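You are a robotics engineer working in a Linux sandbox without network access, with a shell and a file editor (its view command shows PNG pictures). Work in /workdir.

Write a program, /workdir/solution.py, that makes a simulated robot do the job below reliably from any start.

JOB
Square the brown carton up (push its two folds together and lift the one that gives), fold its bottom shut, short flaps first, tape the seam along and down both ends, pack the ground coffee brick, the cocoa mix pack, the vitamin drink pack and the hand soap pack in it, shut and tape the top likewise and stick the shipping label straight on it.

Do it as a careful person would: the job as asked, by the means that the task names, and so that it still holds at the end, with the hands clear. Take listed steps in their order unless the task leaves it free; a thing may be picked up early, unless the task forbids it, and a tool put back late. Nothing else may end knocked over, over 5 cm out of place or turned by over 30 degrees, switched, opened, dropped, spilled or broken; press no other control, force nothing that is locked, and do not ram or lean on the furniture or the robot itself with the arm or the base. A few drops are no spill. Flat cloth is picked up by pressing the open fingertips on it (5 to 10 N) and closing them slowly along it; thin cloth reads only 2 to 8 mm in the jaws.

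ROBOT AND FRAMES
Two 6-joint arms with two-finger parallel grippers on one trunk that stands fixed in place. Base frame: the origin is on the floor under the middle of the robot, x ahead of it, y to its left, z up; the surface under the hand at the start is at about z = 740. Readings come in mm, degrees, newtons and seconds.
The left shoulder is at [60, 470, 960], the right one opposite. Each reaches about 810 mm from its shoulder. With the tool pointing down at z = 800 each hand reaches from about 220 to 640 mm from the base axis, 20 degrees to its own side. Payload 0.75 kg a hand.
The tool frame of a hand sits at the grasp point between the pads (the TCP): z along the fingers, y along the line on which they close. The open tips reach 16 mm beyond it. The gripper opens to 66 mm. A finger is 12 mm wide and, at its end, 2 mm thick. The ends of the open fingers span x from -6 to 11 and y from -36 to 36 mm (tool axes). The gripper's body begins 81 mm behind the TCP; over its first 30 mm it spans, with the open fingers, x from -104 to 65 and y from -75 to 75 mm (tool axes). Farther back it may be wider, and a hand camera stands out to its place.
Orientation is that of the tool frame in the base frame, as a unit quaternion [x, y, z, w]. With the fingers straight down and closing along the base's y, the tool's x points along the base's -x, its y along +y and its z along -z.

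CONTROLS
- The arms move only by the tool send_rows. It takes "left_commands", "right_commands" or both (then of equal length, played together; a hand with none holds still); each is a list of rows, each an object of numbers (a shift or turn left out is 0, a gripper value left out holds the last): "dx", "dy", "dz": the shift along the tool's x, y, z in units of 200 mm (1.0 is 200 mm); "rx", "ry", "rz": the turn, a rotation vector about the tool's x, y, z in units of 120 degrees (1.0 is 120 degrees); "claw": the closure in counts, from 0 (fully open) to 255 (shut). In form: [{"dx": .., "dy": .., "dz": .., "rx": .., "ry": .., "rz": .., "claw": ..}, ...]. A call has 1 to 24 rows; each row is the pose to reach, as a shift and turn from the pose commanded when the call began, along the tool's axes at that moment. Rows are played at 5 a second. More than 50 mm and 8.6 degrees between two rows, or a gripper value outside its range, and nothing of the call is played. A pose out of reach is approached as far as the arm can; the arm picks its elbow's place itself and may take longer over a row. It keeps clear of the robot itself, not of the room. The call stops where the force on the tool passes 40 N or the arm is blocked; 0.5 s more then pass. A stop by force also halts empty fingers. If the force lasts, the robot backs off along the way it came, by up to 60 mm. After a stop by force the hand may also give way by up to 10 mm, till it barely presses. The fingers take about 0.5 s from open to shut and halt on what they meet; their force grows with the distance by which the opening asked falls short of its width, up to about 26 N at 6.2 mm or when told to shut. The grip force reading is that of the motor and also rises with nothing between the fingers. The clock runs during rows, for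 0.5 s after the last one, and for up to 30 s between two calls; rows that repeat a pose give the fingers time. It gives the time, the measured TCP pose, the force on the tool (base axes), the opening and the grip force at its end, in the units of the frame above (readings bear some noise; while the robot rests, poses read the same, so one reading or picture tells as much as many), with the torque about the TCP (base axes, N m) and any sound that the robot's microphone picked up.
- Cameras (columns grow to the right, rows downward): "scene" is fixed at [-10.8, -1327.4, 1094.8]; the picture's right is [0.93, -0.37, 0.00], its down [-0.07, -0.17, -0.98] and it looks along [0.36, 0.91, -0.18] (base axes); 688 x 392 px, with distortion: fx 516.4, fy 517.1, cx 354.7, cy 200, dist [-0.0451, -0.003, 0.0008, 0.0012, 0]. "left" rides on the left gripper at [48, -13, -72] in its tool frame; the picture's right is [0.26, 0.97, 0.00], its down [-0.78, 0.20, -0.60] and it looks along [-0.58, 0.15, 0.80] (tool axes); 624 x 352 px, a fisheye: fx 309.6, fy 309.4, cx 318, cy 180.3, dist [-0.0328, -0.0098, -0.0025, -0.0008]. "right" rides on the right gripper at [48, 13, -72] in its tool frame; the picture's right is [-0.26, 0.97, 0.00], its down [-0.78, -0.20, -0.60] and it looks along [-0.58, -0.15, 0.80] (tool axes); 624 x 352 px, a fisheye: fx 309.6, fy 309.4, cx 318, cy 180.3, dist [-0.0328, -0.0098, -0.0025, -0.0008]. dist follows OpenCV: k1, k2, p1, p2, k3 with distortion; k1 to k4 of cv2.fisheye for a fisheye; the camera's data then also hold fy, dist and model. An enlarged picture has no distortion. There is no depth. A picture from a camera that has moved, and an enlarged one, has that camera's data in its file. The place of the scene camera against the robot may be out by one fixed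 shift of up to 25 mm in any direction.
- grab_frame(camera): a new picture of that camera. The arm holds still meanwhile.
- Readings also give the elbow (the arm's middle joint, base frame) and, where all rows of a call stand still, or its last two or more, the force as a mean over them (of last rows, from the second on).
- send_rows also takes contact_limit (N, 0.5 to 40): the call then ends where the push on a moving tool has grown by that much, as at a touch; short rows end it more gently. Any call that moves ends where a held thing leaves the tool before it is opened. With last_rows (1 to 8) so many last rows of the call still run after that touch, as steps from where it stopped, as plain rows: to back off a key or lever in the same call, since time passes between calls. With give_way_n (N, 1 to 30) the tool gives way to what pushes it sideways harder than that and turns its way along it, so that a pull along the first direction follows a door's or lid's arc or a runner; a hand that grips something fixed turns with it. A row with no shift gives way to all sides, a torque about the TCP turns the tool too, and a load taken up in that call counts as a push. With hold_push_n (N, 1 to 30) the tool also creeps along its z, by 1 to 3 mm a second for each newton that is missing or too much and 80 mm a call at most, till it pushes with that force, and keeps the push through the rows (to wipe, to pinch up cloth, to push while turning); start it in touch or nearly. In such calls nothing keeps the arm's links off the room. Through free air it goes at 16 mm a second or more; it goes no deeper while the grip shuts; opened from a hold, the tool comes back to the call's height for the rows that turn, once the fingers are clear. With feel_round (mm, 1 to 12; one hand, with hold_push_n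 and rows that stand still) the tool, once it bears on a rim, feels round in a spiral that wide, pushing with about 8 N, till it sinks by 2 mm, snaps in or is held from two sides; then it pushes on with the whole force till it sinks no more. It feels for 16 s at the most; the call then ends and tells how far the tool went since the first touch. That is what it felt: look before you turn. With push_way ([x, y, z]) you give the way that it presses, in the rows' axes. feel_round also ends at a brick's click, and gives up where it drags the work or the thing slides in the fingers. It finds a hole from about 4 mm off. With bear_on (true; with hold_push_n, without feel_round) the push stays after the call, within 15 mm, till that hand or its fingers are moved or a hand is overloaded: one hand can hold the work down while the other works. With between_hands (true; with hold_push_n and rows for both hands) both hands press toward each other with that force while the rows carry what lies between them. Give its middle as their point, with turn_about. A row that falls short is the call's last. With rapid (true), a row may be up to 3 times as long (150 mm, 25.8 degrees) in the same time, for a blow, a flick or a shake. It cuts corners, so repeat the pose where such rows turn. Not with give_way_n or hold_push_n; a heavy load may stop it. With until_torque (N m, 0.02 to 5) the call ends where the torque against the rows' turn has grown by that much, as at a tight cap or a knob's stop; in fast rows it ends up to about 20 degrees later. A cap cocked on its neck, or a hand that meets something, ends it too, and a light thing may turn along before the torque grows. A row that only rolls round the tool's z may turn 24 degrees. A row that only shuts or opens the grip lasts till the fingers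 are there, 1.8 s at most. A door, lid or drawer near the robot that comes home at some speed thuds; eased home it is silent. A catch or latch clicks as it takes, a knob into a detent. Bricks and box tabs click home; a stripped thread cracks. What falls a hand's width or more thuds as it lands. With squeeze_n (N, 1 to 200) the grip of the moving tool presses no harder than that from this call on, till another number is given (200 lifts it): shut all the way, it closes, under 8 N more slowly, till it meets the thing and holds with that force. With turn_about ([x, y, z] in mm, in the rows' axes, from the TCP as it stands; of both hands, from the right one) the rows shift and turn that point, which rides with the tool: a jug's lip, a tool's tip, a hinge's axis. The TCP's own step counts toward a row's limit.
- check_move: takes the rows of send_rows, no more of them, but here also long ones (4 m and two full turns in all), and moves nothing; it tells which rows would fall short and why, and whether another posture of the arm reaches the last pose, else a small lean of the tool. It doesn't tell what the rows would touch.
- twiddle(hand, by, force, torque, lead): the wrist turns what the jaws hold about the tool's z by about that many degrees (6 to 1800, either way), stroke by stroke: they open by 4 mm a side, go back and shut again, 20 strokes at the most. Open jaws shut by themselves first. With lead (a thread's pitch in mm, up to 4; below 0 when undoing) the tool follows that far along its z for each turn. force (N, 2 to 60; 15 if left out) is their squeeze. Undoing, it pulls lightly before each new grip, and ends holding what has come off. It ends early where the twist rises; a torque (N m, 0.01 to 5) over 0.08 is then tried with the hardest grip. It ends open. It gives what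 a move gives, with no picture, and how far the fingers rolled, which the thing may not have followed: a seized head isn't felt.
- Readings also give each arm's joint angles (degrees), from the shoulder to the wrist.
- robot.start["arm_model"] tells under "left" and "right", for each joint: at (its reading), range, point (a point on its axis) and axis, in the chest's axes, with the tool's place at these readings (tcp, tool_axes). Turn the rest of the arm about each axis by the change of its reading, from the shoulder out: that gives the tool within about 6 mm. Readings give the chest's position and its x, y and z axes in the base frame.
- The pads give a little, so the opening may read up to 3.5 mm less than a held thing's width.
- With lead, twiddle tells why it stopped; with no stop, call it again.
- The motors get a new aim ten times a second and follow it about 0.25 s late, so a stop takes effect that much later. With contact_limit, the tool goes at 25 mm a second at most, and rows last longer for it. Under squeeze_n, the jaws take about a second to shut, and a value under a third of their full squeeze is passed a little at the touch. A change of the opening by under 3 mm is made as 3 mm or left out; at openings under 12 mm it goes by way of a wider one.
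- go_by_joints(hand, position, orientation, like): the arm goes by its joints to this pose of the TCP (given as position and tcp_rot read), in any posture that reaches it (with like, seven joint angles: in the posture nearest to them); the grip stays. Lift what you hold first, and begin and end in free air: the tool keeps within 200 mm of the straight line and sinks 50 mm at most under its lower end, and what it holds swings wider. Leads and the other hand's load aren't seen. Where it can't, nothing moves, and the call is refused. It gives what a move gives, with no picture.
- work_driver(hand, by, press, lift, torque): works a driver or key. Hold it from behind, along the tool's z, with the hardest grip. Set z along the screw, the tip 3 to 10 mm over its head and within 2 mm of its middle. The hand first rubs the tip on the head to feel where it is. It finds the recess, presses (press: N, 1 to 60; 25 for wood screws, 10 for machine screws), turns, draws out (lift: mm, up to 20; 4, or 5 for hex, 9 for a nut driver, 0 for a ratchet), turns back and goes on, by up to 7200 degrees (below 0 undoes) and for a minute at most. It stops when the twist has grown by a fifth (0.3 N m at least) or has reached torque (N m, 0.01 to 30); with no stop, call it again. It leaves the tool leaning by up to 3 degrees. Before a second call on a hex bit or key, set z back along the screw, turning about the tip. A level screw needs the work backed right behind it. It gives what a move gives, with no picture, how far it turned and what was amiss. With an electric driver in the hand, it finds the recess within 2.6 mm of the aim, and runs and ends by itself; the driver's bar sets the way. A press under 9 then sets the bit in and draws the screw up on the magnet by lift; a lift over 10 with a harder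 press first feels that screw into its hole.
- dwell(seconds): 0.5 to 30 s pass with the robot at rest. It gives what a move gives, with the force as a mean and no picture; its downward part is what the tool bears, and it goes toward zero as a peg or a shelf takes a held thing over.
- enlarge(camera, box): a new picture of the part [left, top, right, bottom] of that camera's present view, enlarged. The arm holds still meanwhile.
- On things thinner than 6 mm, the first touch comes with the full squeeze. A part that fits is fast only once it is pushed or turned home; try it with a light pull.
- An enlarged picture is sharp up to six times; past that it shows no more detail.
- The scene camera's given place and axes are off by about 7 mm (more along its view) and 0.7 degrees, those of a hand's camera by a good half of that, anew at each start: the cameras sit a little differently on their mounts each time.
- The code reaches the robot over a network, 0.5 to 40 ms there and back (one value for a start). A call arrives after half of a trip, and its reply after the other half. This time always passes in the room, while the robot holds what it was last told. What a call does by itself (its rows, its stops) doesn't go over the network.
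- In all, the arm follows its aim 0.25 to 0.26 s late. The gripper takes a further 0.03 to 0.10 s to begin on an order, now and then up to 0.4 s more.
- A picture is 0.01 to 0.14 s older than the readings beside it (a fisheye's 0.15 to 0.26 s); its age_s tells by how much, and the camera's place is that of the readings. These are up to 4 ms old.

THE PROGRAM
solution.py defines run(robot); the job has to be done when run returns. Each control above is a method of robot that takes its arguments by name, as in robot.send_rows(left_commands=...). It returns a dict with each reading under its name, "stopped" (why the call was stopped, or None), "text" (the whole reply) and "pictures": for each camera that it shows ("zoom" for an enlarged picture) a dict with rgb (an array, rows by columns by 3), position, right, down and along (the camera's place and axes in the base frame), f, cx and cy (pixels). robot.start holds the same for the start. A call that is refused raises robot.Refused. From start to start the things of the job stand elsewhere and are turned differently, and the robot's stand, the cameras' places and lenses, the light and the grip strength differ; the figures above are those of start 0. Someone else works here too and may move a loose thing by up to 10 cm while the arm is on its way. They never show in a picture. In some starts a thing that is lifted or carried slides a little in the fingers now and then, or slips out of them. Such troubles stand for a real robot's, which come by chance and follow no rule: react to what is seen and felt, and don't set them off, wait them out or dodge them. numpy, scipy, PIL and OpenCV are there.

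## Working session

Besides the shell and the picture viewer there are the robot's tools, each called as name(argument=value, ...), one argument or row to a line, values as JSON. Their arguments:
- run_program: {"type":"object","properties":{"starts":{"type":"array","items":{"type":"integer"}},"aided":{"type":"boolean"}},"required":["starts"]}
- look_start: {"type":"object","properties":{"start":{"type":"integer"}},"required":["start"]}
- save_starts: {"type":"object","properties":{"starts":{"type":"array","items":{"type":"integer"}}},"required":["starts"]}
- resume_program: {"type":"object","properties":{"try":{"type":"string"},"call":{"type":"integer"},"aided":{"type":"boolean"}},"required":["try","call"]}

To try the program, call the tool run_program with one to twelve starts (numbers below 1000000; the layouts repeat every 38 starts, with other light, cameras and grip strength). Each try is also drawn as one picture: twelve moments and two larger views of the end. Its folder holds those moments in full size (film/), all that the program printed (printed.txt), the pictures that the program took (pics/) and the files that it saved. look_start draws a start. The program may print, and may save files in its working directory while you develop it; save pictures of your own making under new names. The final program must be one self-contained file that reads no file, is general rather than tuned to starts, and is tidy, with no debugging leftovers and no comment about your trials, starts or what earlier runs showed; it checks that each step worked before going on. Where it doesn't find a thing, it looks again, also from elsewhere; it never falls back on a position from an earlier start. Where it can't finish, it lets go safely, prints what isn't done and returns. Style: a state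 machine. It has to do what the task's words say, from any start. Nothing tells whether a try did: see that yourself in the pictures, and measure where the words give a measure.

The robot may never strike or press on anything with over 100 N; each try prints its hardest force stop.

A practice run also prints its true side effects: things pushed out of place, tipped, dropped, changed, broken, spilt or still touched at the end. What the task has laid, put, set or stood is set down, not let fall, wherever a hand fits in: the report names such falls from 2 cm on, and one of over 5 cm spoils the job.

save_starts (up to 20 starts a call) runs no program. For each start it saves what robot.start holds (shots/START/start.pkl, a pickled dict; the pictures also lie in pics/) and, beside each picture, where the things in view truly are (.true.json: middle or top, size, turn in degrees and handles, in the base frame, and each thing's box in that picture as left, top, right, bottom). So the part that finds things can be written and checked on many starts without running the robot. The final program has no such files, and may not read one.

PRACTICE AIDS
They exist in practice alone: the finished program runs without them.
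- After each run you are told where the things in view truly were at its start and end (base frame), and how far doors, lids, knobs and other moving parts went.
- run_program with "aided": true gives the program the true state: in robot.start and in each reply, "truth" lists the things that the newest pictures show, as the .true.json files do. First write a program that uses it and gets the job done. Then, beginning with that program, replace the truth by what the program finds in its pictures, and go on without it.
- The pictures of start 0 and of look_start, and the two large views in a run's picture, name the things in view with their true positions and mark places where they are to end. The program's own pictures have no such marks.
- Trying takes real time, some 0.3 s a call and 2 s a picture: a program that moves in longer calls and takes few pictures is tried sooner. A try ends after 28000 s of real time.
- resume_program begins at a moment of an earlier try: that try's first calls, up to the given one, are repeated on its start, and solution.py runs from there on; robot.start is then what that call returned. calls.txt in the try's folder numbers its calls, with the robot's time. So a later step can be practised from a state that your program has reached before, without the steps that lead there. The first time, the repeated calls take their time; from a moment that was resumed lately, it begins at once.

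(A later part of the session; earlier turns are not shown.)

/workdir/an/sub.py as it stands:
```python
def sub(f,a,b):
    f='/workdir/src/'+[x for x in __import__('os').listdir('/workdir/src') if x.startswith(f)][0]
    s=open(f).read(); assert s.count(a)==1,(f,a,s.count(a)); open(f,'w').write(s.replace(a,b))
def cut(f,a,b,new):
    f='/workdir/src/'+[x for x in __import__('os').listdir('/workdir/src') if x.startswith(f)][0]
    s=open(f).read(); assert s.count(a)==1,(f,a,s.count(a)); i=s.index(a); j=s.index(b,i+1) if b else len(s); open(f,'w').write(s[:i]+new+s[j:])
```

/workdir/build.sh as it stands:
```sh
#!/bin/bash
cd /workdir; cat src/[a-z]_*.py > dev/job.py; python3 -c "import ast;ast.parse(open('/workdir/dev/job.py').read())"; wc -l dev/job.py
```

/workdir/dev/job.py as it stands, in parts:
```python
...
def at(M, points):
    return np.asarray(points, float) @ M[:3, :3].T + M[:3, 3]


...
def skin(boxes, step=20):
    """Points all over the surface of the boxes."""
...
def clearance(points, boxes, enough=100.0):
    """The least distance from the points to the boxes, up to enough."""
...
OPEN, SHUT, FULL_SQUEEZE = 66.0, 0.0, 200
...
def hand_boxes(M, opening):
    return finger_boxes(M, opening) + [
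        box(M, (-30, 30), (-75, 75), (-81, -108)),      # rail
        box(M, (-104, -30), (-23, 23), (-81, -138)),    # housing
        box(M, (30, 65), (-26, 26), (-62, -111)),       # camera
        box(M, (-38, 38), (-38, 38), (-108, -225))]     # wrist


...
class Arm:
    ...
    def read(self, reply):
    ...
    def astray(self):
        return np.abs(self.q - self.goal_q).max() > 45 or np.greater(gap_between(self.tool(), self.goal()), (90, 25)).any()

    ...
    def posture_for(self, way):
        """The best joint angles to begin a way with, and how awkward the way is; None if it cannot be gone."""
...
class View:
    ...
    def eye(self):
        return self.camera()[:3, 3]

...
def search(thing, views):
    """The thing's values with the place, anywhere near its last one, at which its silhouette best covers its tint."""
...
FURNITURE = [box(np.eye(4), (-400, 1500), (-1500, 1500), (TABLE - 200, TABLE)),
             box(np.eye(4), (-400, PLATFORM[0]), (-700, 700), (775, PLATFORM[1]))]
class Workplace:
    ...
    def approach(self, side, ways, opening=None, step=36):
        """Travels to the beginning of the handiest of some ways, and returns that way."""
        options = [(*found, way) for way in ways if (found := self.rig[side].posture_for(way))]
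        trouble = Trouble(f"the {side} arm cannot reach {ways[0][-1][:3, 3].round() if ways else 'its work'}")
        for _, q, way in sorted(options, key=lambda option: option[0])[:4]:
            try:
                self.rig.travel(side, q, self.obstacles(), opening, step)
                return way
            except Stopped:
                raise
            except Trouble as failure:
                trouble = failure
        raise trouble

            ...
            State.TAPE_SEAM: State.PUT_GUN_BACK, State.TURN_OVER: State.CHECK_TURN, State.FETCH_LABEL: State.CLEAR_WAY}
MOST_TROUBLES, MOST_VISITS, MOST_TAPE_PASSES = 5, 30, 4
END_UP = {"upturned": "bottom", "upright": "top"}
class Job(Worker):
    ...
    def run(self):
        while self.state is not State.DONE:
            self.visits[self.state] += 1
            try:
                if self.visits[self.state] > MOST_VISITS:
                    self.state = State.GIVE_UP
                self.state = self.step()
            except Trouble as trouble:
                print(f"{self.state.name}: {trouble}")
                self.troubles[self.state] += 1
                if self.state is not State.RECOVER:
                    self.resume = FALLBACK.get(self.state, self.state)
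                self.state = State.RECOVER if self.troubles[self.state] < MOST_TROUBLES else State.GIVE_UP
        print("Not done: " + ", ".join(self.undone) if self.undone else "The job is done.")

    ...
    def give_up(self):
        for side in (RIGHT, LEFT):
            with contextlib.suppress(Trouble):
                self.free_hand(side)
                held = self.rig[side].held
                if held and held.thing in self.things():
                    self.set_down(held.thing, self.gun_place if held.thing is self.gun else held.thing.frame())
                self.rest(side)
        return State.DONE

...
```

```bash
cd /workdir && python3 - <<'E'
import sys; sys.path.insert(0,'an')
from sub import *
sub('f','''        options = [(*found, way) for way in ways if (found := self.rig[side].posture_for(way))]
''','''        hand, options = skin(hand_boxes(np.eye(4), SHUT), 40), []
        for way in ways:
            if found := self.rig[side].posture_for(way):
                room = min(clearance(at(M, hand), FURNITURE[1:], 15) for M in way)
                options.append((found[0] + 10 * (15 - room), found[1], way))
''')
sub('i','''            except Trouble as trouble:
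                print(f"{self.state.name}: {trouble}")
''','''            except FAULTS as trouble:
                print(f"{self.state.name}: {trouble}")
                if not isinstance(trouble, Trouble): import traceback; print(traceback.format_exc()) #DEV
''')
sub('i','contextlib.suppress(Trouble)','contextlib.suppress(*FAULTS)')
sub('i','''MOST_TROUBLES, MOST''','''FAULTS = Trouble, ValueError, LookupError, ArithmeticError
MOST_TROUBLES, MOST''')
E
./build.sh; cat sh.sh solution.py
cat > an/sum.py <<'E'
import sys,glob,re
runs=sorted(glob.glob('/workdir/runs/*')); n=sys.argv[1] if len(sys.argv)>1 else runs[-1].split('/')[-1][:3]
for d in [r for r in runs if r.split('/')[-1].startswith(n)]:
    o=[]; st=''; seq=[]
    for l in open(d+'/out.txt').read().split('\n'):
        m=re.match(r'(\d+) t=(\d+) (\w+)',l)
        if m: st=l; seq.append(m); continue
        if 'rip' in l or 'snap' in l or not l.strip(): continue
        if l.startswith('   gains') or l.startswith('   aim') or l.startswith('   lag') or l.startswith('   inside'): continue
        if re.match(r'\s+\d+ see',l):
            e=re.search(r'err\[(.*)\]',l); big=e and max(abs(int(x)) for x in e[1].split(','))>9
            if 'tape g' in l and 'PUT_GUN' in st and 'BAD' in l: continue
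            if 'BAD' not in l and not big: continue
            l=re.sub(r' \[.*by',' by',l)
        if re.match(r'\s+\d+ insp',l):
            e=[abs(int(x)) for x in re.search(r'err \[(.*)\]',l)[1].split(',')]
            if max(e[:2])<13 and max(e[2:4])<6 and max(e[4:])<13 and 'tilt' not in l: continue
        if st: o.append('['+st+']'); st=''
        o.append(l.strip()[:150])
    c={}
    for m in seq: c[m[3]]=c.get(m[3],0)+1
    print('==',d.split('/')[-1],'calls',seq[-1][1],'t',seq[-1][2],' '.join(f'{k[:9].lower()}{v}' for k,v in c.items() if k in('MAKE_ROOM','SLIDE_CARTON','SQUARE_UP','TAPE_SEAM','PACK','RECOVER','FOLD_SHORT_FLAPS','CLEAR_WAY','TURN_OVER')))
    print('\n'.join('  '+x for x in o[:int(sys.argv[2]) if len(sys.argv)>2 else 25]))
E
```

```text
2568 dev/job.py
#!/bin/bash
# usage: sh.sh [number of runs] [grep -v pattern] : newest runs' prints
for n in $(ls /workdir/runs | cut -d_ -f1 | sort -u | tail -${1:-1}); do
for d in /workdir/runs/${n}_*; do echo "== $(basename $d)"; cat $d/out.txt $d/printed.txt | grep -Ev "${2:-^$}|^  File|^    [a-z^~]|^    +[~^]" | cut -c1-170; done; done
import sys
sys.path.insert(0,'/workdir/dev')
def run(robot):
    import exp, contextlib, traceback
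    with open('out.txt','w') as f, contextlib.redirect_stdout(f):
        try: exp.run(robot)
        except Exception: print(traceback.format_exc()[-900:])
```

run_program(
  starts=[0,2,5,1,4,6,7,8],
  aided=true,
)

```text
start 0: the program ran to its end; ended at 248 s after 144 calls; force stops 0; side effects: none; picture: runs/091_start0/film.png
truly, at the start (base frame, mm): brown carton middle [420.0, -235.0, 742.0], turned -90.0 degrees; ground coffee brick middle [357.0, -82.0, 760.0], turned -180.0 degrees; brown carton inside top [375.0, -235.0, 818.0], turned -90.0 degrees; cocoa mix pack middle [340.0, 152.0, 758.0], turned -61.0 degrees; vitamin drink pack middle [445.0, -30.0, 755.0], turned -90.0 degrees; hand soap pack middle [308.0, 38.0, 755.0], turned -145.0 degrees; shipping label middle [545.0, 0.0, 815.0], turned -90.0 degrees; label feeder middle [571.0, 0.0, 777.0], turned -90.0 degrees; brown carton back wall middle [420.0, -385.0, 751.0], turned to 178.0 degrees (shut 90.0, open 0.0); brown carton back bottom flap middle [331.0, -385.0, 751.0], turned to 0.0 degrees (shut 90.0, open 0.0); brown carton front bottom flap middle [331.0, -235.0, 742.0], turned to 0.0 degrees (shut 90.0, open 0.0); brown carton left wall middle [420.0, -200.0, 748.0], turned to 2.0 degrees (shut 90.0, open 0.0); brown carton left bottom flap middle [335.0, -200.0, 748.0], turned to 0.0 degrees (shut 90.0, open 0.0); brown carton right wall middle [420.0, -420.0, 744.0], turned to 2.0 degrees (shut 90.0, open 0.0); brown carton right bottom flap middle [335.0, -420.0, 744.0], turned to -0.0 degrees (shut 90.0, open 0.0); brown carton back top flap middle [509.0, -385.0, 751.0], turned to 0.0 degrees (shut 90.0, open 0.0)
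truly, at the end (base frame, mm): brown carton middle [420.0, -235.0, 742.0], turned -90.0 degrees; ground coffee brick middle [313.0, 264.0, 760.0], turned 0.0 degrees; brown carton inside top [375.0, -235.0, 818.0], turned -90.0 degrees; cocoa mix pack middle [551.0, 265.0, 758.0], turned 1.0 degrees; vitamin drink pack middle [520.0, 175.0, 755.0], turned -31.0 degrees; hand soap pack middle [431.0, 266.0, 755.0], turned 180.0 degrees; shipping label middle [545.0, 0.0, 815.0], turned -90.0 degrees; brown carton back wall middle [420.0, -385.0, 751.0], turned to 178.0 degrees (shut 90.0, open 0.0); brown carton back bottom flap middle [331.0, -385.0, 751.0], turned to 0.0 degrees (shut 90.0, open 0.0); brown carton right wall middle [420.0, -420.0, 744.0], turned to 2.0 degrees (shut 90.0, open 0.0); brown carton front bottom flap middle [331.0, -235.0, 742.0], turned to 0.0 degrees (shut 90.0, open 0.0); brown carton right bottom flap middle [335.0, -420.0, 744.0], turned to -0.0 degrees (shut 90.0, open 0.0); brown carton left wall middle [420.0, -200.0, 748.0], turned to 2.0 degrees (shut 90.0, open 0.0); brown carton back top flap middle [509.0, -385.0, 751.0], turned to 0.0 degrees (shut 90.0, open 0.0); brown carton left bottom flap middle [335.0, -200.0, 748.0], turned to 0.0 degrees (shut 90.0, open 0.0); brown carton front top flap middle [509.0, -235.0, 742.0], turned to 0.0 degrees (shut 90.0, open 0.0)
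truly, parts that move: brown carton back wall turns from 90 (shut) to 0 (open) degrees: 178 at the start, 178 to 178 on the way, 178 at the end; brown carton back bottom flap turns from 90 (shut) to 0 (open) degrees: 0 at the start, 0 to 0 on the way, 0 at the end; brown carton front bottom flap turns from 90 (shut) to 0 (open) degrees: 0 at the start, 0 to 0 on the way, 0 at the end; brown carton left wall turns from 90 (shut) to 0 (open) degrees: 2 at the start, 2 to 2 on the way, 2 at the end; brown carton left bottom flap turns from 90 (shut) to 0 (open) degrees: 0 at the start, 0 to 0 on the way, 0 at the end; brown carton right wall turns from 90 (shut) to 0 (open) degrees: 2 at the start, 2 to 2 on the way, 2 at the end; brown carton right bottom flap turns from 90 (shut) to 0 (open) degrees: -0 at the start, -0 to -0 on the way, -0 at the end; brown carton back top flap turns from 90 (shut) to 0 (open) degrees: 0 at the start, 0 to 0 on the way, 0 at the end

start 2: the program ran to its end; ended at 242 s after 144 calls; force stops 0; side effects: none; picture: runs/091_start2/film.png
truly, at the start (base frame, mm): brown carton middle [406.0, -326.0, 742.0], turned -102.0 degrees; ground coffee brick middle [336.0, -91.0, 760.0], turned 156.0 degrees; brown carton inside top [363.0, -316.0, 818.0], turned -102.0 degrees; cocoa mix pack middle [331.0, 96.0, 758.0], turned -79.0 degrees; vitamin drink pack middle [446.0, -118.0, 755.0], turned -96.0 degrees; hand soap pack middle [454.0, 99.0, 755.0], turned -102.0 degrees; shipping label middle [537.0, -42.0, 815.0], turned -95.0 degrees; brown carton back bottom flap middle [288.0, -453.0, 751.0], turned to 0.0 degrees (shut 90.0, open 0.0); brown carton back wall middle [375.0, -472.0, 751.0],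 turned to 178.0 degrees (shut 90.0, open 0.0); brown carton front bottom flap middle [320.0, -307.0, 742.0], turned to 0.0 degrees (shut 90.0, open 0.0); brown carton left bottom flap middle [331.0, -273.0, 748.0], turned to 0.0 degrees (shut 90.0, open 0.0); brown carton left wall middle [414.0, -291.0, 748.0], turned to 2.0 degrees (shut 90.0, open 0.0); brown carton back top flap middle [461.0, -491.0, 751.0], turned to 0.0 degrees (shut 90.0, open 0.0); brown carton front top flap middle [493.0, -345.0, 742.0], turned to 0.0 degrees (shut 90.0, open 0.0); brown carton left top flap middle [497.0, -309.0, 748.0], turned to 0.0 degrees (shut 90.0, open 0.0); label feeder middle [563.0, -44.0, 777.0], turned -95.0 degrees
truly, at the end (base frame, mm): brown carton middle [406.0, -326.0, 742.0], turned -102.0 degrees; ground coffee brick middle [656.0, 222.0, 760.0], turned -180.0 degrees; brown carton inside top [363.0, -316.0, 818.0], turned -102.0 degrees; cocoa mix pack middle [522.0, 223.0, 758.0], turned 1.0 degrees; vitamin drink pack middle [581.0, 129.0, 755.0], turned -30.0 degrees; hand soap pack middle [399.0, 238.0, 755.0], turned 1.0 degrees; shipping label middle [537.0, -42.0, 815.0], turned -95.0 degrees; brown carton back wall middle [375.0, -472.0, 751.0], turned to 178.0 degrees (shut 90.0, open 0.0); brown carton back bottom flap middle [288.0, -453.0, 751.0], turned to 0.0 degrees (shut 90.0, open 0.0); brown carton left wall middle [414.0, -291.0, 748.0], turned to 2.0 degrees (shut 90.0, open 0.0); brown carton front bottom flap middle [320.0, -307.0, 742.0], turned to 0.0 degrees (shut 90.0, open 0.0); brown carton back top flap middle [461.0, -491.0, 751.0], turned to 0.0 degrees (shut 90.0, open 0.0); brown carton left bottom flap middle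 [331.0, -273.0, 748.0], turned to 0.0 degrees (shut 90.0, open 0.0); brown carton front top flap middle [493.0, -345.0, 742.0], turned to 0.0 degrees (shut 90.0, open 0.0); brown carton left top flap middle [497.0, -309.0, 748.0], turned to 0.0 degrees (shut 90.0, open 0.0); carton leaflet middle [697.0, -427.0, 873.0], turned -86.0 degrees
truly, parts that move: brown carton back bottom flap turns from 90 (shut) to 0 (open) degrees: 0 at the start, 0 to 0 on the way, 0 at the end; brown carton back wall turns from 90 (shut) to 0 (open) degrees: 178 at the start, 178 to 178 on the way, 178 at the end; brown carton front bottom flap turns from 90 (shut) to 0 (open) degrees: 0 at the start, 0 to 0 on the way, 0 at the end; brown carton left bottom flap turns from 90 (shut) to 0 (open) degrees: 0 at the start, 0 to 0 on the way, 0 at the end; brown carton left wall turns from 90 (shut) to 0 (open) degrees: 2 at the start, 2 to 2 on the way, 2 at the end; brown carton back top flap turns from 90 (shut) to 0 (open) degrees: 0 at the start, 0 to 0 on the way, 0 at the end; brown carton front top flap turns from 90 (shut) to 0 (open) degrees: 0 at the start, 0 to 0 on the way, 0 at the end; brown carton left top flap turns from 90 (shut) to 0 (open) degrees: 0 at the start, 0 to 0 on the way, 0 at the end

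start 5: the program ran to its end; ended at 175 s after 96 calls; force stops 0; side effects: none; picture: runs/091_start5/film.png
truly, at the start (base frame, mm): brown carton middle [414.0, -76.0, 742.0], turned -67.0 degrees; ground coffee brick middle [351.0, 153.0, 760.0], turned 85.0 degrees; brown carton inside top [373.0, -93.0, 818.0], turned -67.0 degrees; cocoa mix pack middle [387.0, 307.0, 758.0], turned 129.0 degrees; vitamin drink pack middle [478.0, 152.0, 755.0], turned 86.0 degrees; hand soap pack middle [585.0, 290.0, 755.0], turned -43.0 degrees; shipping label middle [643.0, 143.0, 815.0], turned -72.0 degrees; brown carton left bottom flap middle [322.0, -76.0, 748.0], turned to 0.0 degrees (shut 90.0, open 0.0); brown carton front bottom flap middle [332.0, -110.0, 742.0], turned to 0.0 degrees (shut 90.0, open 0.0); brown carton left wall middle [400.0, -44.0, 748.0], turned to 2.0 degrees (shut 90.0, open 0.0); brown carton back bottom flap middle [390.0, -249.0, 751.0], turned to 0.0 degrees (shut 90.0, open 0.0); brown carton back wall middle [472.0, -214.0, 751.0], turned to 178.0 degrees (shut 90.0, open 0.0); brown carton right bottom flap middle [407.0, -279.0, 744.0], turned to -0.0 degrees (shut 90.0, open 0.0); brown carton left top flap middle [478.0, -11.0, 748.0], turned to 0.0 degrees (shut 90.0, open 0.0); brown carton right wall middle [485.0, -247.0, 744.0], turned to 2.0 degrees (shut 90.0, open 0.0); brown carton front top flap middle [496.0, -42.0, 742.0], turned to 0.0 degrees (shut 90.0, open 0.0)
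truly, at the end (base frame, mm): brown carton middle [437.0, -73.0, 742.0], turned -83.0 degrees; ground coffee brick middle [547.0, 435.0, 760.0], turned -180.0 degrees; brown carton inside top [392.0, -79.0, 818.0], turned -83.0 degrees; cocoa mix pack middle [387.0, 307.0, 758.0], turned 129.0 degrees; vitamin drink pack middle [350.0, 451.0, 755.0], turned -178.0 degrees; hand soap pack middle [585.0, 290.0, 755.0], turned -43.0 degrees; shipping label middle [643.0, 143.0, 815.0], turned -72.0 degrees; brown carton back bottom flap middle [366.0, -233.0, 751.0], turned to 0.0 degrees (shut 90.0, open 0.0); brown carton right bottom flap middle [374.0, -267.0, 744.0], turned to -0.0 degrees (shut 90.0, open 0.0); brown carton back wall middle [455.0, -222.0, 751.0], turned to 178.0 degrees (shut 90.0, open 0.0); brown carton right wall middle [459.0, -257.0, 744.0], turned to 2.0 degrees (shut 90.0, open 0.0); brown carton front bottom flap middle [348.0, -84.0, 742.0], turned to 0.1 degrees (shut 90.0, open 0.0); brown carton left bottom flap middle [348.0, -49.0, 748.0], turned to 0.0 degrees (shut 90.0, open 0.0); brown carton back top flap middle [543.0, -212.0, 751.0], turned to 0.0 degrees (shut 90.0, open 0.0); brown carton right top flap middle [543.0, -247.0, 744.0], turned to 0.0 degrees (shut 90.0, open 0.0); brown carton left wall middle [432.0, -39.0, 748.0], turned to 2.0 degrees (shut 90.0, open 0.0)
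truly, parts that move: brown carton left bottom flap turns from 90 (shut) to 0 (open) degrees: 0 at the start, 0 to 0 on the way, 0 at the end; brown carton front bottom flap turns from 90 (shut) to 0 (open) degrees: 0 at the start, 0 to 0.1 on the way, 0.1 at the end; brown carton left wall turns from 90 (shut) to 0 (open) degrees: 2 at the start, 2 to 2 on the way, 2 at the end; brown carton back bottom flap turns from 90 (shut) to 0 (open) degrees: 0 at the start, 0 to 0 on the way, 0 at the end; brown carton back wall turns from 90 (shut) to 0 (open) degrees: 178 at the start, 178 to 178 on the way, 178 at the end; brown carton right bottom flap turns from 90 (shut) to 0 (open) degrees: -0 at the start, -0 to -0 on the way, -0 at the end; brown carton left top flap turns from 90 (shut) to 0 (open) degrees: 0 at the start, 0 to 0 on the way, 0 at the end; brown carton right wall turns from 90 (shut) to 0 (open) degrees: 2 at the start, 2 to 2 on the way, 2 at the end

start 1: the program ran to its end; ended at 254 s after 145 calls; force stops 0; side effects: none; picture: runs/091_start1/film.png
truly, at the start (base frame, mm): brown carton middle [376.0, -158.0, 742.0], turned -96.0 degrees; ground coffee brick middle [384.0, 50.0, 760.0], turned -168.0 degrees; brown carton inside top [331.0, -153.0, 818.0], turned -96.0 degrees; cocoa mix pack middle [295.0, 154.0, 758.0], turned 106.0 degrees; vitamin drink pack middle [415.0, 155.0, 755.0], turned 139.0 degrees; hand soap pack middle [520.0, 242.0, 755.0], turned 55.0 degrees; shipping label middle [534.0, 83.0, 815.0], turned -103.0 degrees; brown carton left wall middle [379.0, -123.0, 748.0], turned to 2.0 degrees (shut 90.0, open 0.0); brown carton left top flap middle [464.0, -132.0, 748.0], turned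 to 0.0 degrees (shut 90.0, open 0.0); brown carton left bottom flap middle [295.0, -114.0, 748.0], turned to 0.0 degrees (shut 90.0, open 0.0); brown carton front top flap middle [464.0, -167.0, 742.0], turned to 0.0 degrees (shut 90.0, open 0.0); brown carton front bottom flap middle [287.0, -148.0, 742.0], turned to 0.0 degrees (shut 90.0, open 0.0); brown carton back wall middle [360.0, -307.0, 751.0], turned to 178.0 degrees (shut 90.0, open 0.0); brown carton back top flap middle [448.0, -316.0, 751.0], turned to 0.0 degrees (shut 90.0, open 0.0); brown carton back bottom flap middle [272.0, -297.0, 751.0], turned to 0.0 degrees (shut 90.0, open 0.0); label feeder middle [560.0, 78.0, 777.0], turned -103.0 degrees
truly, at the end (base frame, mm): brown carton middle [372.0, -153.0, 742.0], turned -88.0 degrees; ground coffee brick middle [418.0, 311.0, 760.0], turned 150.0 degrees; brown carton inside top [327.0, -154.0, 818.0], turned -88.0 degrees; cocoa mix pack middle [522.0, 373.0, 758.0], turned 151.0 degrees; vitamin drink pack middle [328.0, 402.0, 755.0], turned -179.0 degrees; hand soap pack middle [520.0, 242.0, 755.0], turned 55.0 degrees; shipping label middle [534.0, 83.0, 815.0], turned -103.0 degrees; brown carton back bottom flap middle [287.0, -306.0, 751.0], turned to 0.0 degrees (shut 90.0, open 0.0); brown carton back wall middle [376.0, -303.0, 751.0], turned to 178.0 degrees (shut 90.0, open 0.0); brown carton front bottom flap middle [283.0, -156.0, 742.0], turned to 0.1 degrees (shut 90.0, open 0.0); brown carton left bottom flap middle [286.0, -121.0, 748.0], turned to 0.0 degrees (shut 90.0, open 0.0); brown carton back top flap middle [465.0, -300.0, 751.0], turned to 0.0 degrees (shut 90.0, open 0.0); brown carton left wall middle [371.0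, -118.0, 748.0], turned to 2.0 degrees (shut 90.0, open 0.0); brown carton front top flap middle [460.0, -150.0, 742.0], turned to 0.1 degrees (shut 90.0, open 0.0); brown carton left top flap middle [456.0, -115.0, 748.0], turned to 0.0 degrees (shut 90.0, open 0.0); red tape gun middle [520.0, -565.0, 769.0], turned 0.0 degrees
truly, parts that move: brown carton left wall turns from 90 (shut) to 0 (open) degrees: 2 at the start, 2 to 2 on the way, 2 at the end; brown carton left top flap turns from 90 (shut) to 0 (open) degrees: 0 at the start, 0 to 0 on the way, 0 at the end; brown carton left bottom flap turns from 90 (shut) to 0 (open) degrees: 0 at the start, 0 to 0 on the way, 0 at the end; brown carton front top flap turns from 90 (shut) to 0 (open) degrees: 0 at the start, 0 to 0.1 on the way, 0.1 at the end; brown carton front bottom flap turns from 90 (shut) to 0 (open) degrees: 0 at the start, 0 to 0.1 on the way, 0.1 at the end; brown carton back wall turns from 90 (shut) to 0 (open) degrees: 178 at the start, 178 to 178 on the way, 178 at the end; brown carton back top flap turns from 90 (shut) to 0 (open) degrees: 0 at the start, 0 to 0 on the way, 0 at the end; brown carton back bottom flap turns from 90 (shut) to 0 (open) degrees: 0 at the start, 0 to 0 on the way, 0 at the end

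start 4: the program ran to its end; ended at 188 s after 111 calls; force stops 0; side effects: none; picture: runs/091_start4/film.png
truly, at the start (base frame, mm): brown carton middle [328.0, -158.0, 742.0], turned -72.0 degrees; ground coffee brick middle [342.0, 27.0, 760.0], turned -19.0 degrees; brown carton inside top [285.0, -172.0, 818.0], turned -72.0 degrees; cocoa mix pack middle [216.0, 130.0, 758.0], turned -87.0 degrees; vitamin drink pack middle [327.0, 227.0, 755.0], turned 149.0 degrees; hand soap pack middle [417.0, 124.0, 755.0], turned -6.0 degrees; shipping label middle [542.0, 39.0, 815.0], turned -83.0 degrees; brown carton back wall middle [374.0, -300.0, 751.0], turned to 178.0 degrees (shut 90.0, open 0.0); brown carton left top flap middle [398.0, -98.0, 748.0], turned to 0.0 degrees (shut 90.0, open 0.0); brown carton left wall middle [317.0, -124.0, 748.0], turned to 2.0 degrees (shut 90.0, open 0.0); label feeder middle [568.0, 42.0, 777.0], turned -83.0 degrees; brown carton back top flap middle [459.0, -273.0, 751.0], turned to 0.0 degrees (shut 90.0, open 0.0); brown carton back bottom flap middle [290.0, -328.0, 751.0], turned to 0.0 degrees (shut 90.0, open 0.0); brown carton front top flap middle [412.0, -130.0, 742.0], turned to 0.0 degrees (shut 90.0, open 0.0); brown carton front bottom flap middle [243.0, -185.0, 742.0], turned to 0.0 degrees (shut 90.0, open 0.0); brown carton left bottom flap middle [236.0, -151.0, 748.0], turned to 0.0 degrees (shut 90.0, open 0.0)
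truly, at the end (base frame, mm): brown carton middle [328.0, -158.0, 742.0], turned -72.0 degrees; ground coffee brick middle [366.0, 316.0, 760.0], turned 1.0 degrees; brown carton inside top [285.0, -172.0, 818.0], turned -72.0 degrees; cocoa mix pack middle [500.0, 211.0, 758.0], turned -29.0 degrees; vitamin drink pack middle [327.0, 227.0, 755.0], turned 149.0 degrees; hand soap pack middle [486.0, 315.0, 755.0], turned 0.0 degrees; shipping label middle [542.0, 39.0, 815.0], turned -83.0 degrees; brown carton back wall middle [374.0, -300.0, 751.0], turned to 178.0 degrees (shut 90.0, open 0.0); brown carton back bottom flap middle [290.0, -328.0, 751.0], turned to 0.0 degrees (shut 90.0, open 0.0); brown carton left wall middle [317.0, -124.0, 748.0], turned to 2.0 degrees (shut 90.0, open 0.0); brown carton front bottom flap middle [243.0, -185.0, 742.0], turned to 0.0 degrees (shut 90.0, open 0.0); brown carton back top flap middle [459.0, -273.0, 751.0], turned to 0.0 degrees (shut 90.0, open 0.0); brown carton left bottom flap middle [236.0, -151.0, 748.0], turned to 0.0 degrees (shut 90.0, open 0.0); brown carton front top flap middle [412.0, -130.0, 742.0], turned to 0.0 degrees (shut 90.0, open 0.0); brown carton left top flap middle [398.0, -98.0, 748.0], turned to 0.0 degrees (shut 90.0, open 0.0); red tape gun middle [433.0, -492.0, 769.0], turned 15.0 degrees
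truly, parts that move: brown carton back wall turns from 90 (shut) to 0 (open) degrees: 178 at the start, 178 to 178 on the way, 178 at the end; brown carton left top flap turns from 90 (shut) to 0 (open) degrees: 0 at the start, 0 to 0 on the way, 0 at the end; brown carton left wall turns from 90 (shut) to 0 (open) degrees: 2 at the start, 2 to 2 on the way, 2 at the end; brown carton back top flap turns from 90 (shut) to 0 (open) degrees: 0 at the start, 0 to 0 on the way, 0 at the end; brown carton back bottom flap turns from 90 (shut) to 0 (open) degrees: 0 at the start, 0 to 0 on the way, 0 at the end; brown carton front top flap turns from 90 (shut) to 0 (open) degrees: 0 at the start, 0 to 0 on the way, 0 at the end; brown carton front bottom flap turns from 90 (shut) to 0 (open) degrees: 0 at the start, 0 to 0 on the way, 0 at the end; brown carton left bottom flap turns from 90 (shut) to 0 (open) degrees: 0 at the start, 0 to 0 on the way, 0 at the end

start 6: the program ran to its end; ended at 209 s after 130 calls; force stops 0; side effects: none; picture: runs/091_start6/film.png
truly, at the start (base frame, mm): brown carton middle [450.0, -263.0, 742.0], turned -78.0 degrees; ground coffee brick middle [326.0, -60.0, 760.0], turned 19.0 degrees; brown carton inside top [406.0, -272.0, 818.0], turned -78.0 degrees; cocoa mix pack middle [316.0, 46.0, 758.0], turned -158.0 degrees; vitamin drink pack middle [435.0, 65.0, 755.0], turned 141.0 degrees; hand soap pack middle [317.0, 169.0, 755.0], turned 8.0 degrees; shipping label middle [589.0, -33.0, 815.0], turned -122.0 degrees; brown carton left bottom flap middle [359.0, -246.0, 748.0], turned to 0.0 degrees (shut 90.0, open 0.0); brown carton front bottom flap middle [363.0, -281.0, 742.0], turned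 to 0.0 degrees (shut 90.0, open 0.0); brown carton left wall middle [442.0, -228.0, 748.0], turned to 2.0 degrees (shut 90.0, open 0.0); brown carton back bottom flap middle [394.0, -428.0, 751.0], turned to 0.0 degrees (shut 90.0, open 0.0); brown carton left top flap middle [525.0, -210.0, 748.0], turned to 0.0 degrees (shut 90.0, open 0.0); brown carton front top flap middle [537.0, -244.0, 742.0], turned to 0.0 degrees (shut 90.0, open 0.0); brown carton back wall middle [481.0, -409.0, 751.0], turned to 178.0 degrees (shut 90.0, open 0.0); brown carton right bottom flap middle [406.0, -461.0, 744.0], turned to -0.0 degrees (shut 90.0, open 0.0); brown carton right wall middle [489.0, -444.0, 744.0], turned to 2.0 degrees (shut 90.0, open 0.0)
truly, at the end (base frame, mm): brown carton middle [450.0, -263.0, 742.0], turned -78.0 degrees; ground coffee brick middle [265.0, 256.0, 760.0], turned 91.0 degrees; brown carton inside top [406.0, -272.0, 818.0], turned -78.0 degrees; cocoa mix pack middle [386.0, 274.0, 758.0], turned -179.0 degrees; vitamin drink pack middle [474.0, 183.0, 755.0], turned 150.0 degrees; hand soap pack middle [534.0, 275.0, 755.0], turned 0.0 degrees; shipping label middle [589.0, -33.0, 815.0], turned -122.0 degrees; brown carton back bottom flap middle [394.0, -428.0, 751.0], turned to 0.0 degrees (shut 90.0, open 0.0); brown carton front bottom flap middle [363.0, -281.0, 742.0], turned to 0.0 degrees (shut 90.0, open 0.0); brown carton right bottom flap middle [406.0, -461.0, 744.0], turned to -0.0 degrees (shut 90.0, open 0.0); brown carton left bottom flap middle [359.0, -246.0, 748.0], turned to 0.0 degrees (shut 90.0, open 0.0); brown carton back wall middle [481.0, -409.0, 751.0], turned to 178.0 degrees (shut 90.0, open 0.0);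 brown carton right wall middle [489.0, -444.0, 744.0], turned to 2.0 degrees (shut 90.0, open 0.0); brown carton left wall middle [442.0, -228.0, 748.0], turned to 2.0 degrees (shut 90.0, open 0.0); brown carton back top flap middle [568.0, -390.0, 751.0], turned to 0.0 degrees (shut 90.0, open 0.0); brown carton right top flap middle [572.0, -426.0, 744.0], turned to -0.0 degrees (shut 90.0, open 0.0)
truly, parts that move: brown carton left bottom flap turns from 90 (shut) to 0 (open) degrees: 0 at the start, 0 to 0 on the way, 0 at the end; brown carton front bottom flap turns from 90 (shut) to 0 (open) degrees: 0 at the start, 0 to 0 on the way, 0 at the end; brown carton left wall turns from 90 (shut) to 0 (open) degrees: 2 at the start, 2 to 2 on the way, 2 at the end; brown carton back bottom flap turns from 90 (shut) to 0 (open) degrees: 0 at the start, 0 to 0 on the way, 0 at the end; brown carton left top flap turns from 90 (shut) to 0 (open) degrees: 0 at the start, 0 to 0 on the way, 0 at the end; brown carton front top flap turns from 90 (shut) to 0 (open) degrees: 0 at the start, 0 to 0 on the way, 0 at the end; brown carton back wall turns from 90 (shut) to 0 (open) degrees: 178 at the start, 178 to 178 on the way, 178 at the end; brown carton right bottom flap turns from 90 (shut) to 0 (open) degrees: -0 at the start, -0 to -0 on the way, -0 at the end

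start 7: the program ran to its end; ended at 174 s after 97 calls; force stops 0; side effects: none; picture: runs/091_start7/film.png
truly, at the start (base frame, mm): brown carton middle [384.0, -114.0, 742.0], turned -75.0 degrees; ground coffee brick middle [351.0, 131.0, 760.0], turned -41.0 degrees; brown carton inside top [341.0, -125.0, 818.0], turned -75.0 degrees; cocoa mix pack middle [363.0, 274.0, 758.0], turned -157.0 degrees; vitamin drink pack middle [486.0, 156.0, 755.0], turned 175.0 degrees; hand soap pack middle [556.0, 236.0, 755.0], turned 24.0 degrees; shipping label middle [651.0, 111.0, 815.0], turned -103.0 degrees; brown carton left wall middle [375.0, -80.0, 748.0], turned to 2.0 degrees (shut 90.0, open 0.0); brown carton back wall middle [423.0, -258.0, 751.0], turned to 178.0 degrees (shut 90.0, open 0.0); brown carton front bottom flap middle [299.0, -137.0, 742.0], turned to 0.0 degrees (shut 90.0, open 0.0); brown carton left bottom flap middle [293.0, -102.0, 748.0], turned to 0.0 degrees (shut 90.0, open 0.0); brown carton front top flap middle [470.0, -91.0, 742.0], turned to 0.0 degrees (shut 90.0, open 0.0); brown carton back bottom flap middle [337.0, -281.0, 751.0], turned to 0.0 degrees (shut 90.0, open 0.0); brown carton left top flap middle [457.0, -58.0, 748.0], turned to 0.0 degrees (shut 90.0, open 0.0); brown carton back top flap middle [509.0, -235.0, 751.0], turned to 0.0 degrees (shut 90.0, open 0.0); brown carton right wall middle [432.0, -293.0, 744.0], turned to 2.0 degrees (shut 90.0, open 0.0)
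truly, at the end (base frame, mm): brown carton middle [401.0, -112.0, 742.0], turned -86.0 degrees; ground coffee brick middle [528.0, 391.0, 760.0], turned 31.0 degrees; brown carton inside top [356.0, -115.0, 818.0], turned -86.0 degrees; cocoa mix pack middle [363.0, 274.0, 758.0], turned -157.0 degrees; vitamin drink pack middle [378.0, 407.0, 755.0], turned -89.0 degrees; hand soap pack middle [556.0, 236.0, 755.0], turned 24.0 degrees; shipping label middle [651.0, 111.0, 815.0], turned -103.0 degrees; brown carton back bottom flap middle [323.0, -267.0, 751.0], turned to 0.0 degrees (shut 90.0, open 0.0); brown carton right bottom flap middle [330.0, -302.0, 744.0], turned to -0.0 degrees (shut 90.0, open 0.0); brown carton back wall middle [412.0, -261.0, 751.0], turned to 178.0 degrees (shut 90.0, open 0.0); brown carton right wall middle [414.0, -296.0, 744.0], turned to 2.0 degrees (shut 90.0, open 0.0); brown carton front bottom flap middle [312.0, -118.0, 742.0], turned to 0.1 degrees (shut 90.0, open 0.0); brown carton left bottom flap middle [314.0, -83.0, 748.0], turned to 0.0 degrees (shut 90.0, open 0.0); brown carton back top flap middle [500.0, -255.0, 751.0], turned to 0.0 degrees (shut 90.0, open 0.0); brown carton right top flap middle [499.0, -290.0, 744.0], turned to -0.0 degrees (shut 90.0, open 0.0); brown carton left wall middle [398.0, -77.0, 748.0], turned to 2.0 degrees (shut 90.0, open 0.0)
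truly, parts that move: brown carton left wall turns from 90 (shut) to 0 (open) degrees: 2 at the start, 2 to 2 on the way, 2 at the end; brown carton back wall turns from 90 (shut) to 0 (open) degrees: 178 at the start, 178 to 178 on the way, 178 at the end; brown carton front bottom flap turns from 90 (shut) to 0 (open) degrees: 0 at the start, 0 to 0.1 on the way, 0.1 at the end; brown carton left bottom flap turns from 90 (shut) to 0 (open) degrees: 0 at the start, 0 to 0 on the way, 0 at the end; brown carton front top flap turns from 90 (shut) to 0 (open) degrees: 0 at the start, 0 to 0.1 on the way, 0.1 at the end; brown carton back bottom flap turns from 90 (shut) to 0 (open) degrees: 0 at the start, 0 to 0 on the way, 0 at the end; brown carton left top flap turns from 90 (shut) to 0 (open) degrees: 0 at the start, 0 to 0 on the way, 0 at the end; brown carton back top flap turns from 90 (shut) to 0 (open) degrees: 0 at the start, 0 to 0 on the way, 0 at the end

start 8: the program ran to its end; ended at 218 s after 122 calls; force stops 0; side effects: none; picture: runs/091_start8/film.png
truly, at the start (base frame, mm): brown carton middle [478.0, -128.0, 742.0], turned -116.0 degrees; ground coffee brick middle [313.0, 79.0, 760.0], turned -5.0 degrees; brown carton inside top [438.0, -108.0, 818.0], turned -116.0 degrees; cocoa mix pack middle [305.0, 197.0, 758.0], turned 96.0 degrees; vitamin drink pack middle [424.0, 95.0, 755.0], turned -67.0 degrees; hand soap pack middle [556.0, 200.0, 755.0], turned -63.0 degrees; shipping label middle [582.0, 77.0, 815.0], turned -92.0 degrees; brown carton back bottom flap middle [332.0, -223.0, 751.0], turned to 0.0 degrees (shut 90.0, open 0.0); brown carton front bottom flap middle [398.0, -88.0, 742.0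], turned to 0.0 degrees (shut 90.0, open 0.0); brown carton left bottom flap middle [417.0, -59.0, 748.0], turned to 0.0 degrees (shut 90.0, open 0.0); brown carton right bottom flap middle [319.0, -256.0, 744.0], turned to -0.0 degrees (shut 90.0, open 0.0); brown carton back wall middle [411.0, -262.0, 751.0], turned to 178.0 degrees (shut 90.0, open 0.0); brown carton left wall middle [494.0, -97.0, 748.0], turned to 2.0 degrees (shut 90.0, open 0.0); brown carton back top flap middle [491.0, -302.0, 751.0], turned to 0.0 degrees (shut 90.0, open 0.0); brown carton front top flap middle [557.0, -168.0, 742.0], turned to 0.0 degrees (shut 90.0, open 0.0); brown carton left top flap middle [570.0, -134.0, 748.0], turned to 0.0 degrees (shut 90.0, open 0.0)
truly, at the end (base frame, mm): brown carton middle [455.0, -115.0, 742.0], turned -95.0 degrees; ground coffee brick middle [318.0, 343.0, 760.0], turned -180.0 degrees; brown carton inside top [411.0, -111.0, 818.0], turned -95.0 degrees; cocoa mix pack middle [483.0, 342.0, 758.0], turned 121.0 degrees; vitamin drink pack middle [574.0, 388.0, 755.0], turned 1.0 degrees; hand soap pack middle [556.0, 200.0, 755.0], turned -63.0 degrees; shipping label middle [582.0, 77.0, 815.0], turned -92.0 degrees; brown carton back bottom flap middle [352.0, -256.0, 751.0], turned to 0.0 degrees (shut 90.0, open 0.0); brown carton right bottom flap middle [353.0, -292.0, 744.0], turned to -0.0 degrees (shut 90.0, open 0.0); brown carton back wall middle [441.0, -265.0, 751.0], turned to 178.0 degrees (shut 90.0, open 0.0); brown carton front bottom flap middle [367.0, -107.0, 742.0], turned to 0.1 degrees (shut 90.0, open 0.0); brown carton back top flap middle [529.0, -273.0, 751.0], turned to 0.0 degrees (shut 90.0, open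 0.0); brown carton left bottom flap middle [374.0, -72.0, 748.0], turned to 0.2 degrees (shut 90.0, open 0.0); brown carton left wall middle [458.0, -80.0, 748.0], turned to 2.0 degrees (shut 90.0, open 0.0); brown carton front top flap middle [543.0, -124.0, 742.0], turned to 0.1 degrees (shut 90.0, open 0.0); brown carton left top flap middle [543.0, -89.0, 748.0], turned to 0.0 degrees (shut 90.0, open 0.0)
truly, parts that move: brown carton back bottom flap turns from 90 (shut) to 0 (open) degrees: 0 at the start, 0 to 0 on the way, 0 at the end; brown carton front bottom flap turns from 90 (shut) to 0 (open) degrees: 0 at the start, 0 to 0.1 on the way, 0.1 at the end; brown carton left bottom flap turns from 90 (shut) to 0 (open) degrees: 0 at the start, 0 to 0.4 on the way, 0.2 at the end; brown carton right bottom flap turns from 90 (shut) to 0 (open) degrees: -0 at the start, -0 to -0 on the way, -0 at the end; brown carton back wall turns from 90 (shut) to 0 (open) degrees: 178 at the start, 178 to 178 on the way, 178 at the end; brown carton left wall turns from 90 (shut) to 0 (open) degrees: 2 at the start, 2 to 2 on the way, 2 at the end; brown carton back top flap turns from 90 (shut) to 0 (open) degrees: 0 at the start, 0 to 0 on the way, 0 at the end; brown carton front top flap turns from 90 (shut) to 0 (open) degrees: 0 at the start, 0 to 0.1 on the way, 0.1 at the end
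```

```bash
cd /workdir; tail -n 12 runs/091_start0/out.txt | cut -c1-160; tail -qn 2 runs/091_start[245]/out.txt | cut -c1-160
```

```text
                 ~~~~~~~~~^^
  File "/workdir/dev/dev.py", line 59, in step
    return Job.step(s)
           ~~~~~~~~^^^
  File "/workdir/dev/job.py", line 2317, in step
    return getattr(self, self.state.name.lower())()
           ~~~~~~~~~~~~~~~~~~~~~~~~~~~~~~~~~~~~~~^^
  File "/workdir/dev/job.py", line 2377, in slide_carton
    stages, points = [carton, shifted] + [goal] * (abs(turn) < 1), {RIGHT: vec(10, 0, 8)}
                                         ~~~~~~~^~~~~~~~~~~~~~~~~
TypeError: can't multiply sequence by non-int of type 'numpy.bool'

TypeError: can't multiply sequence by non-int of type 'numpy.bool'

TypeError: can't multiply sequence by non-int of type 'numpy.bool'

TypeError: can't multiply sequence by non-int of type 'numpy.bool'
```

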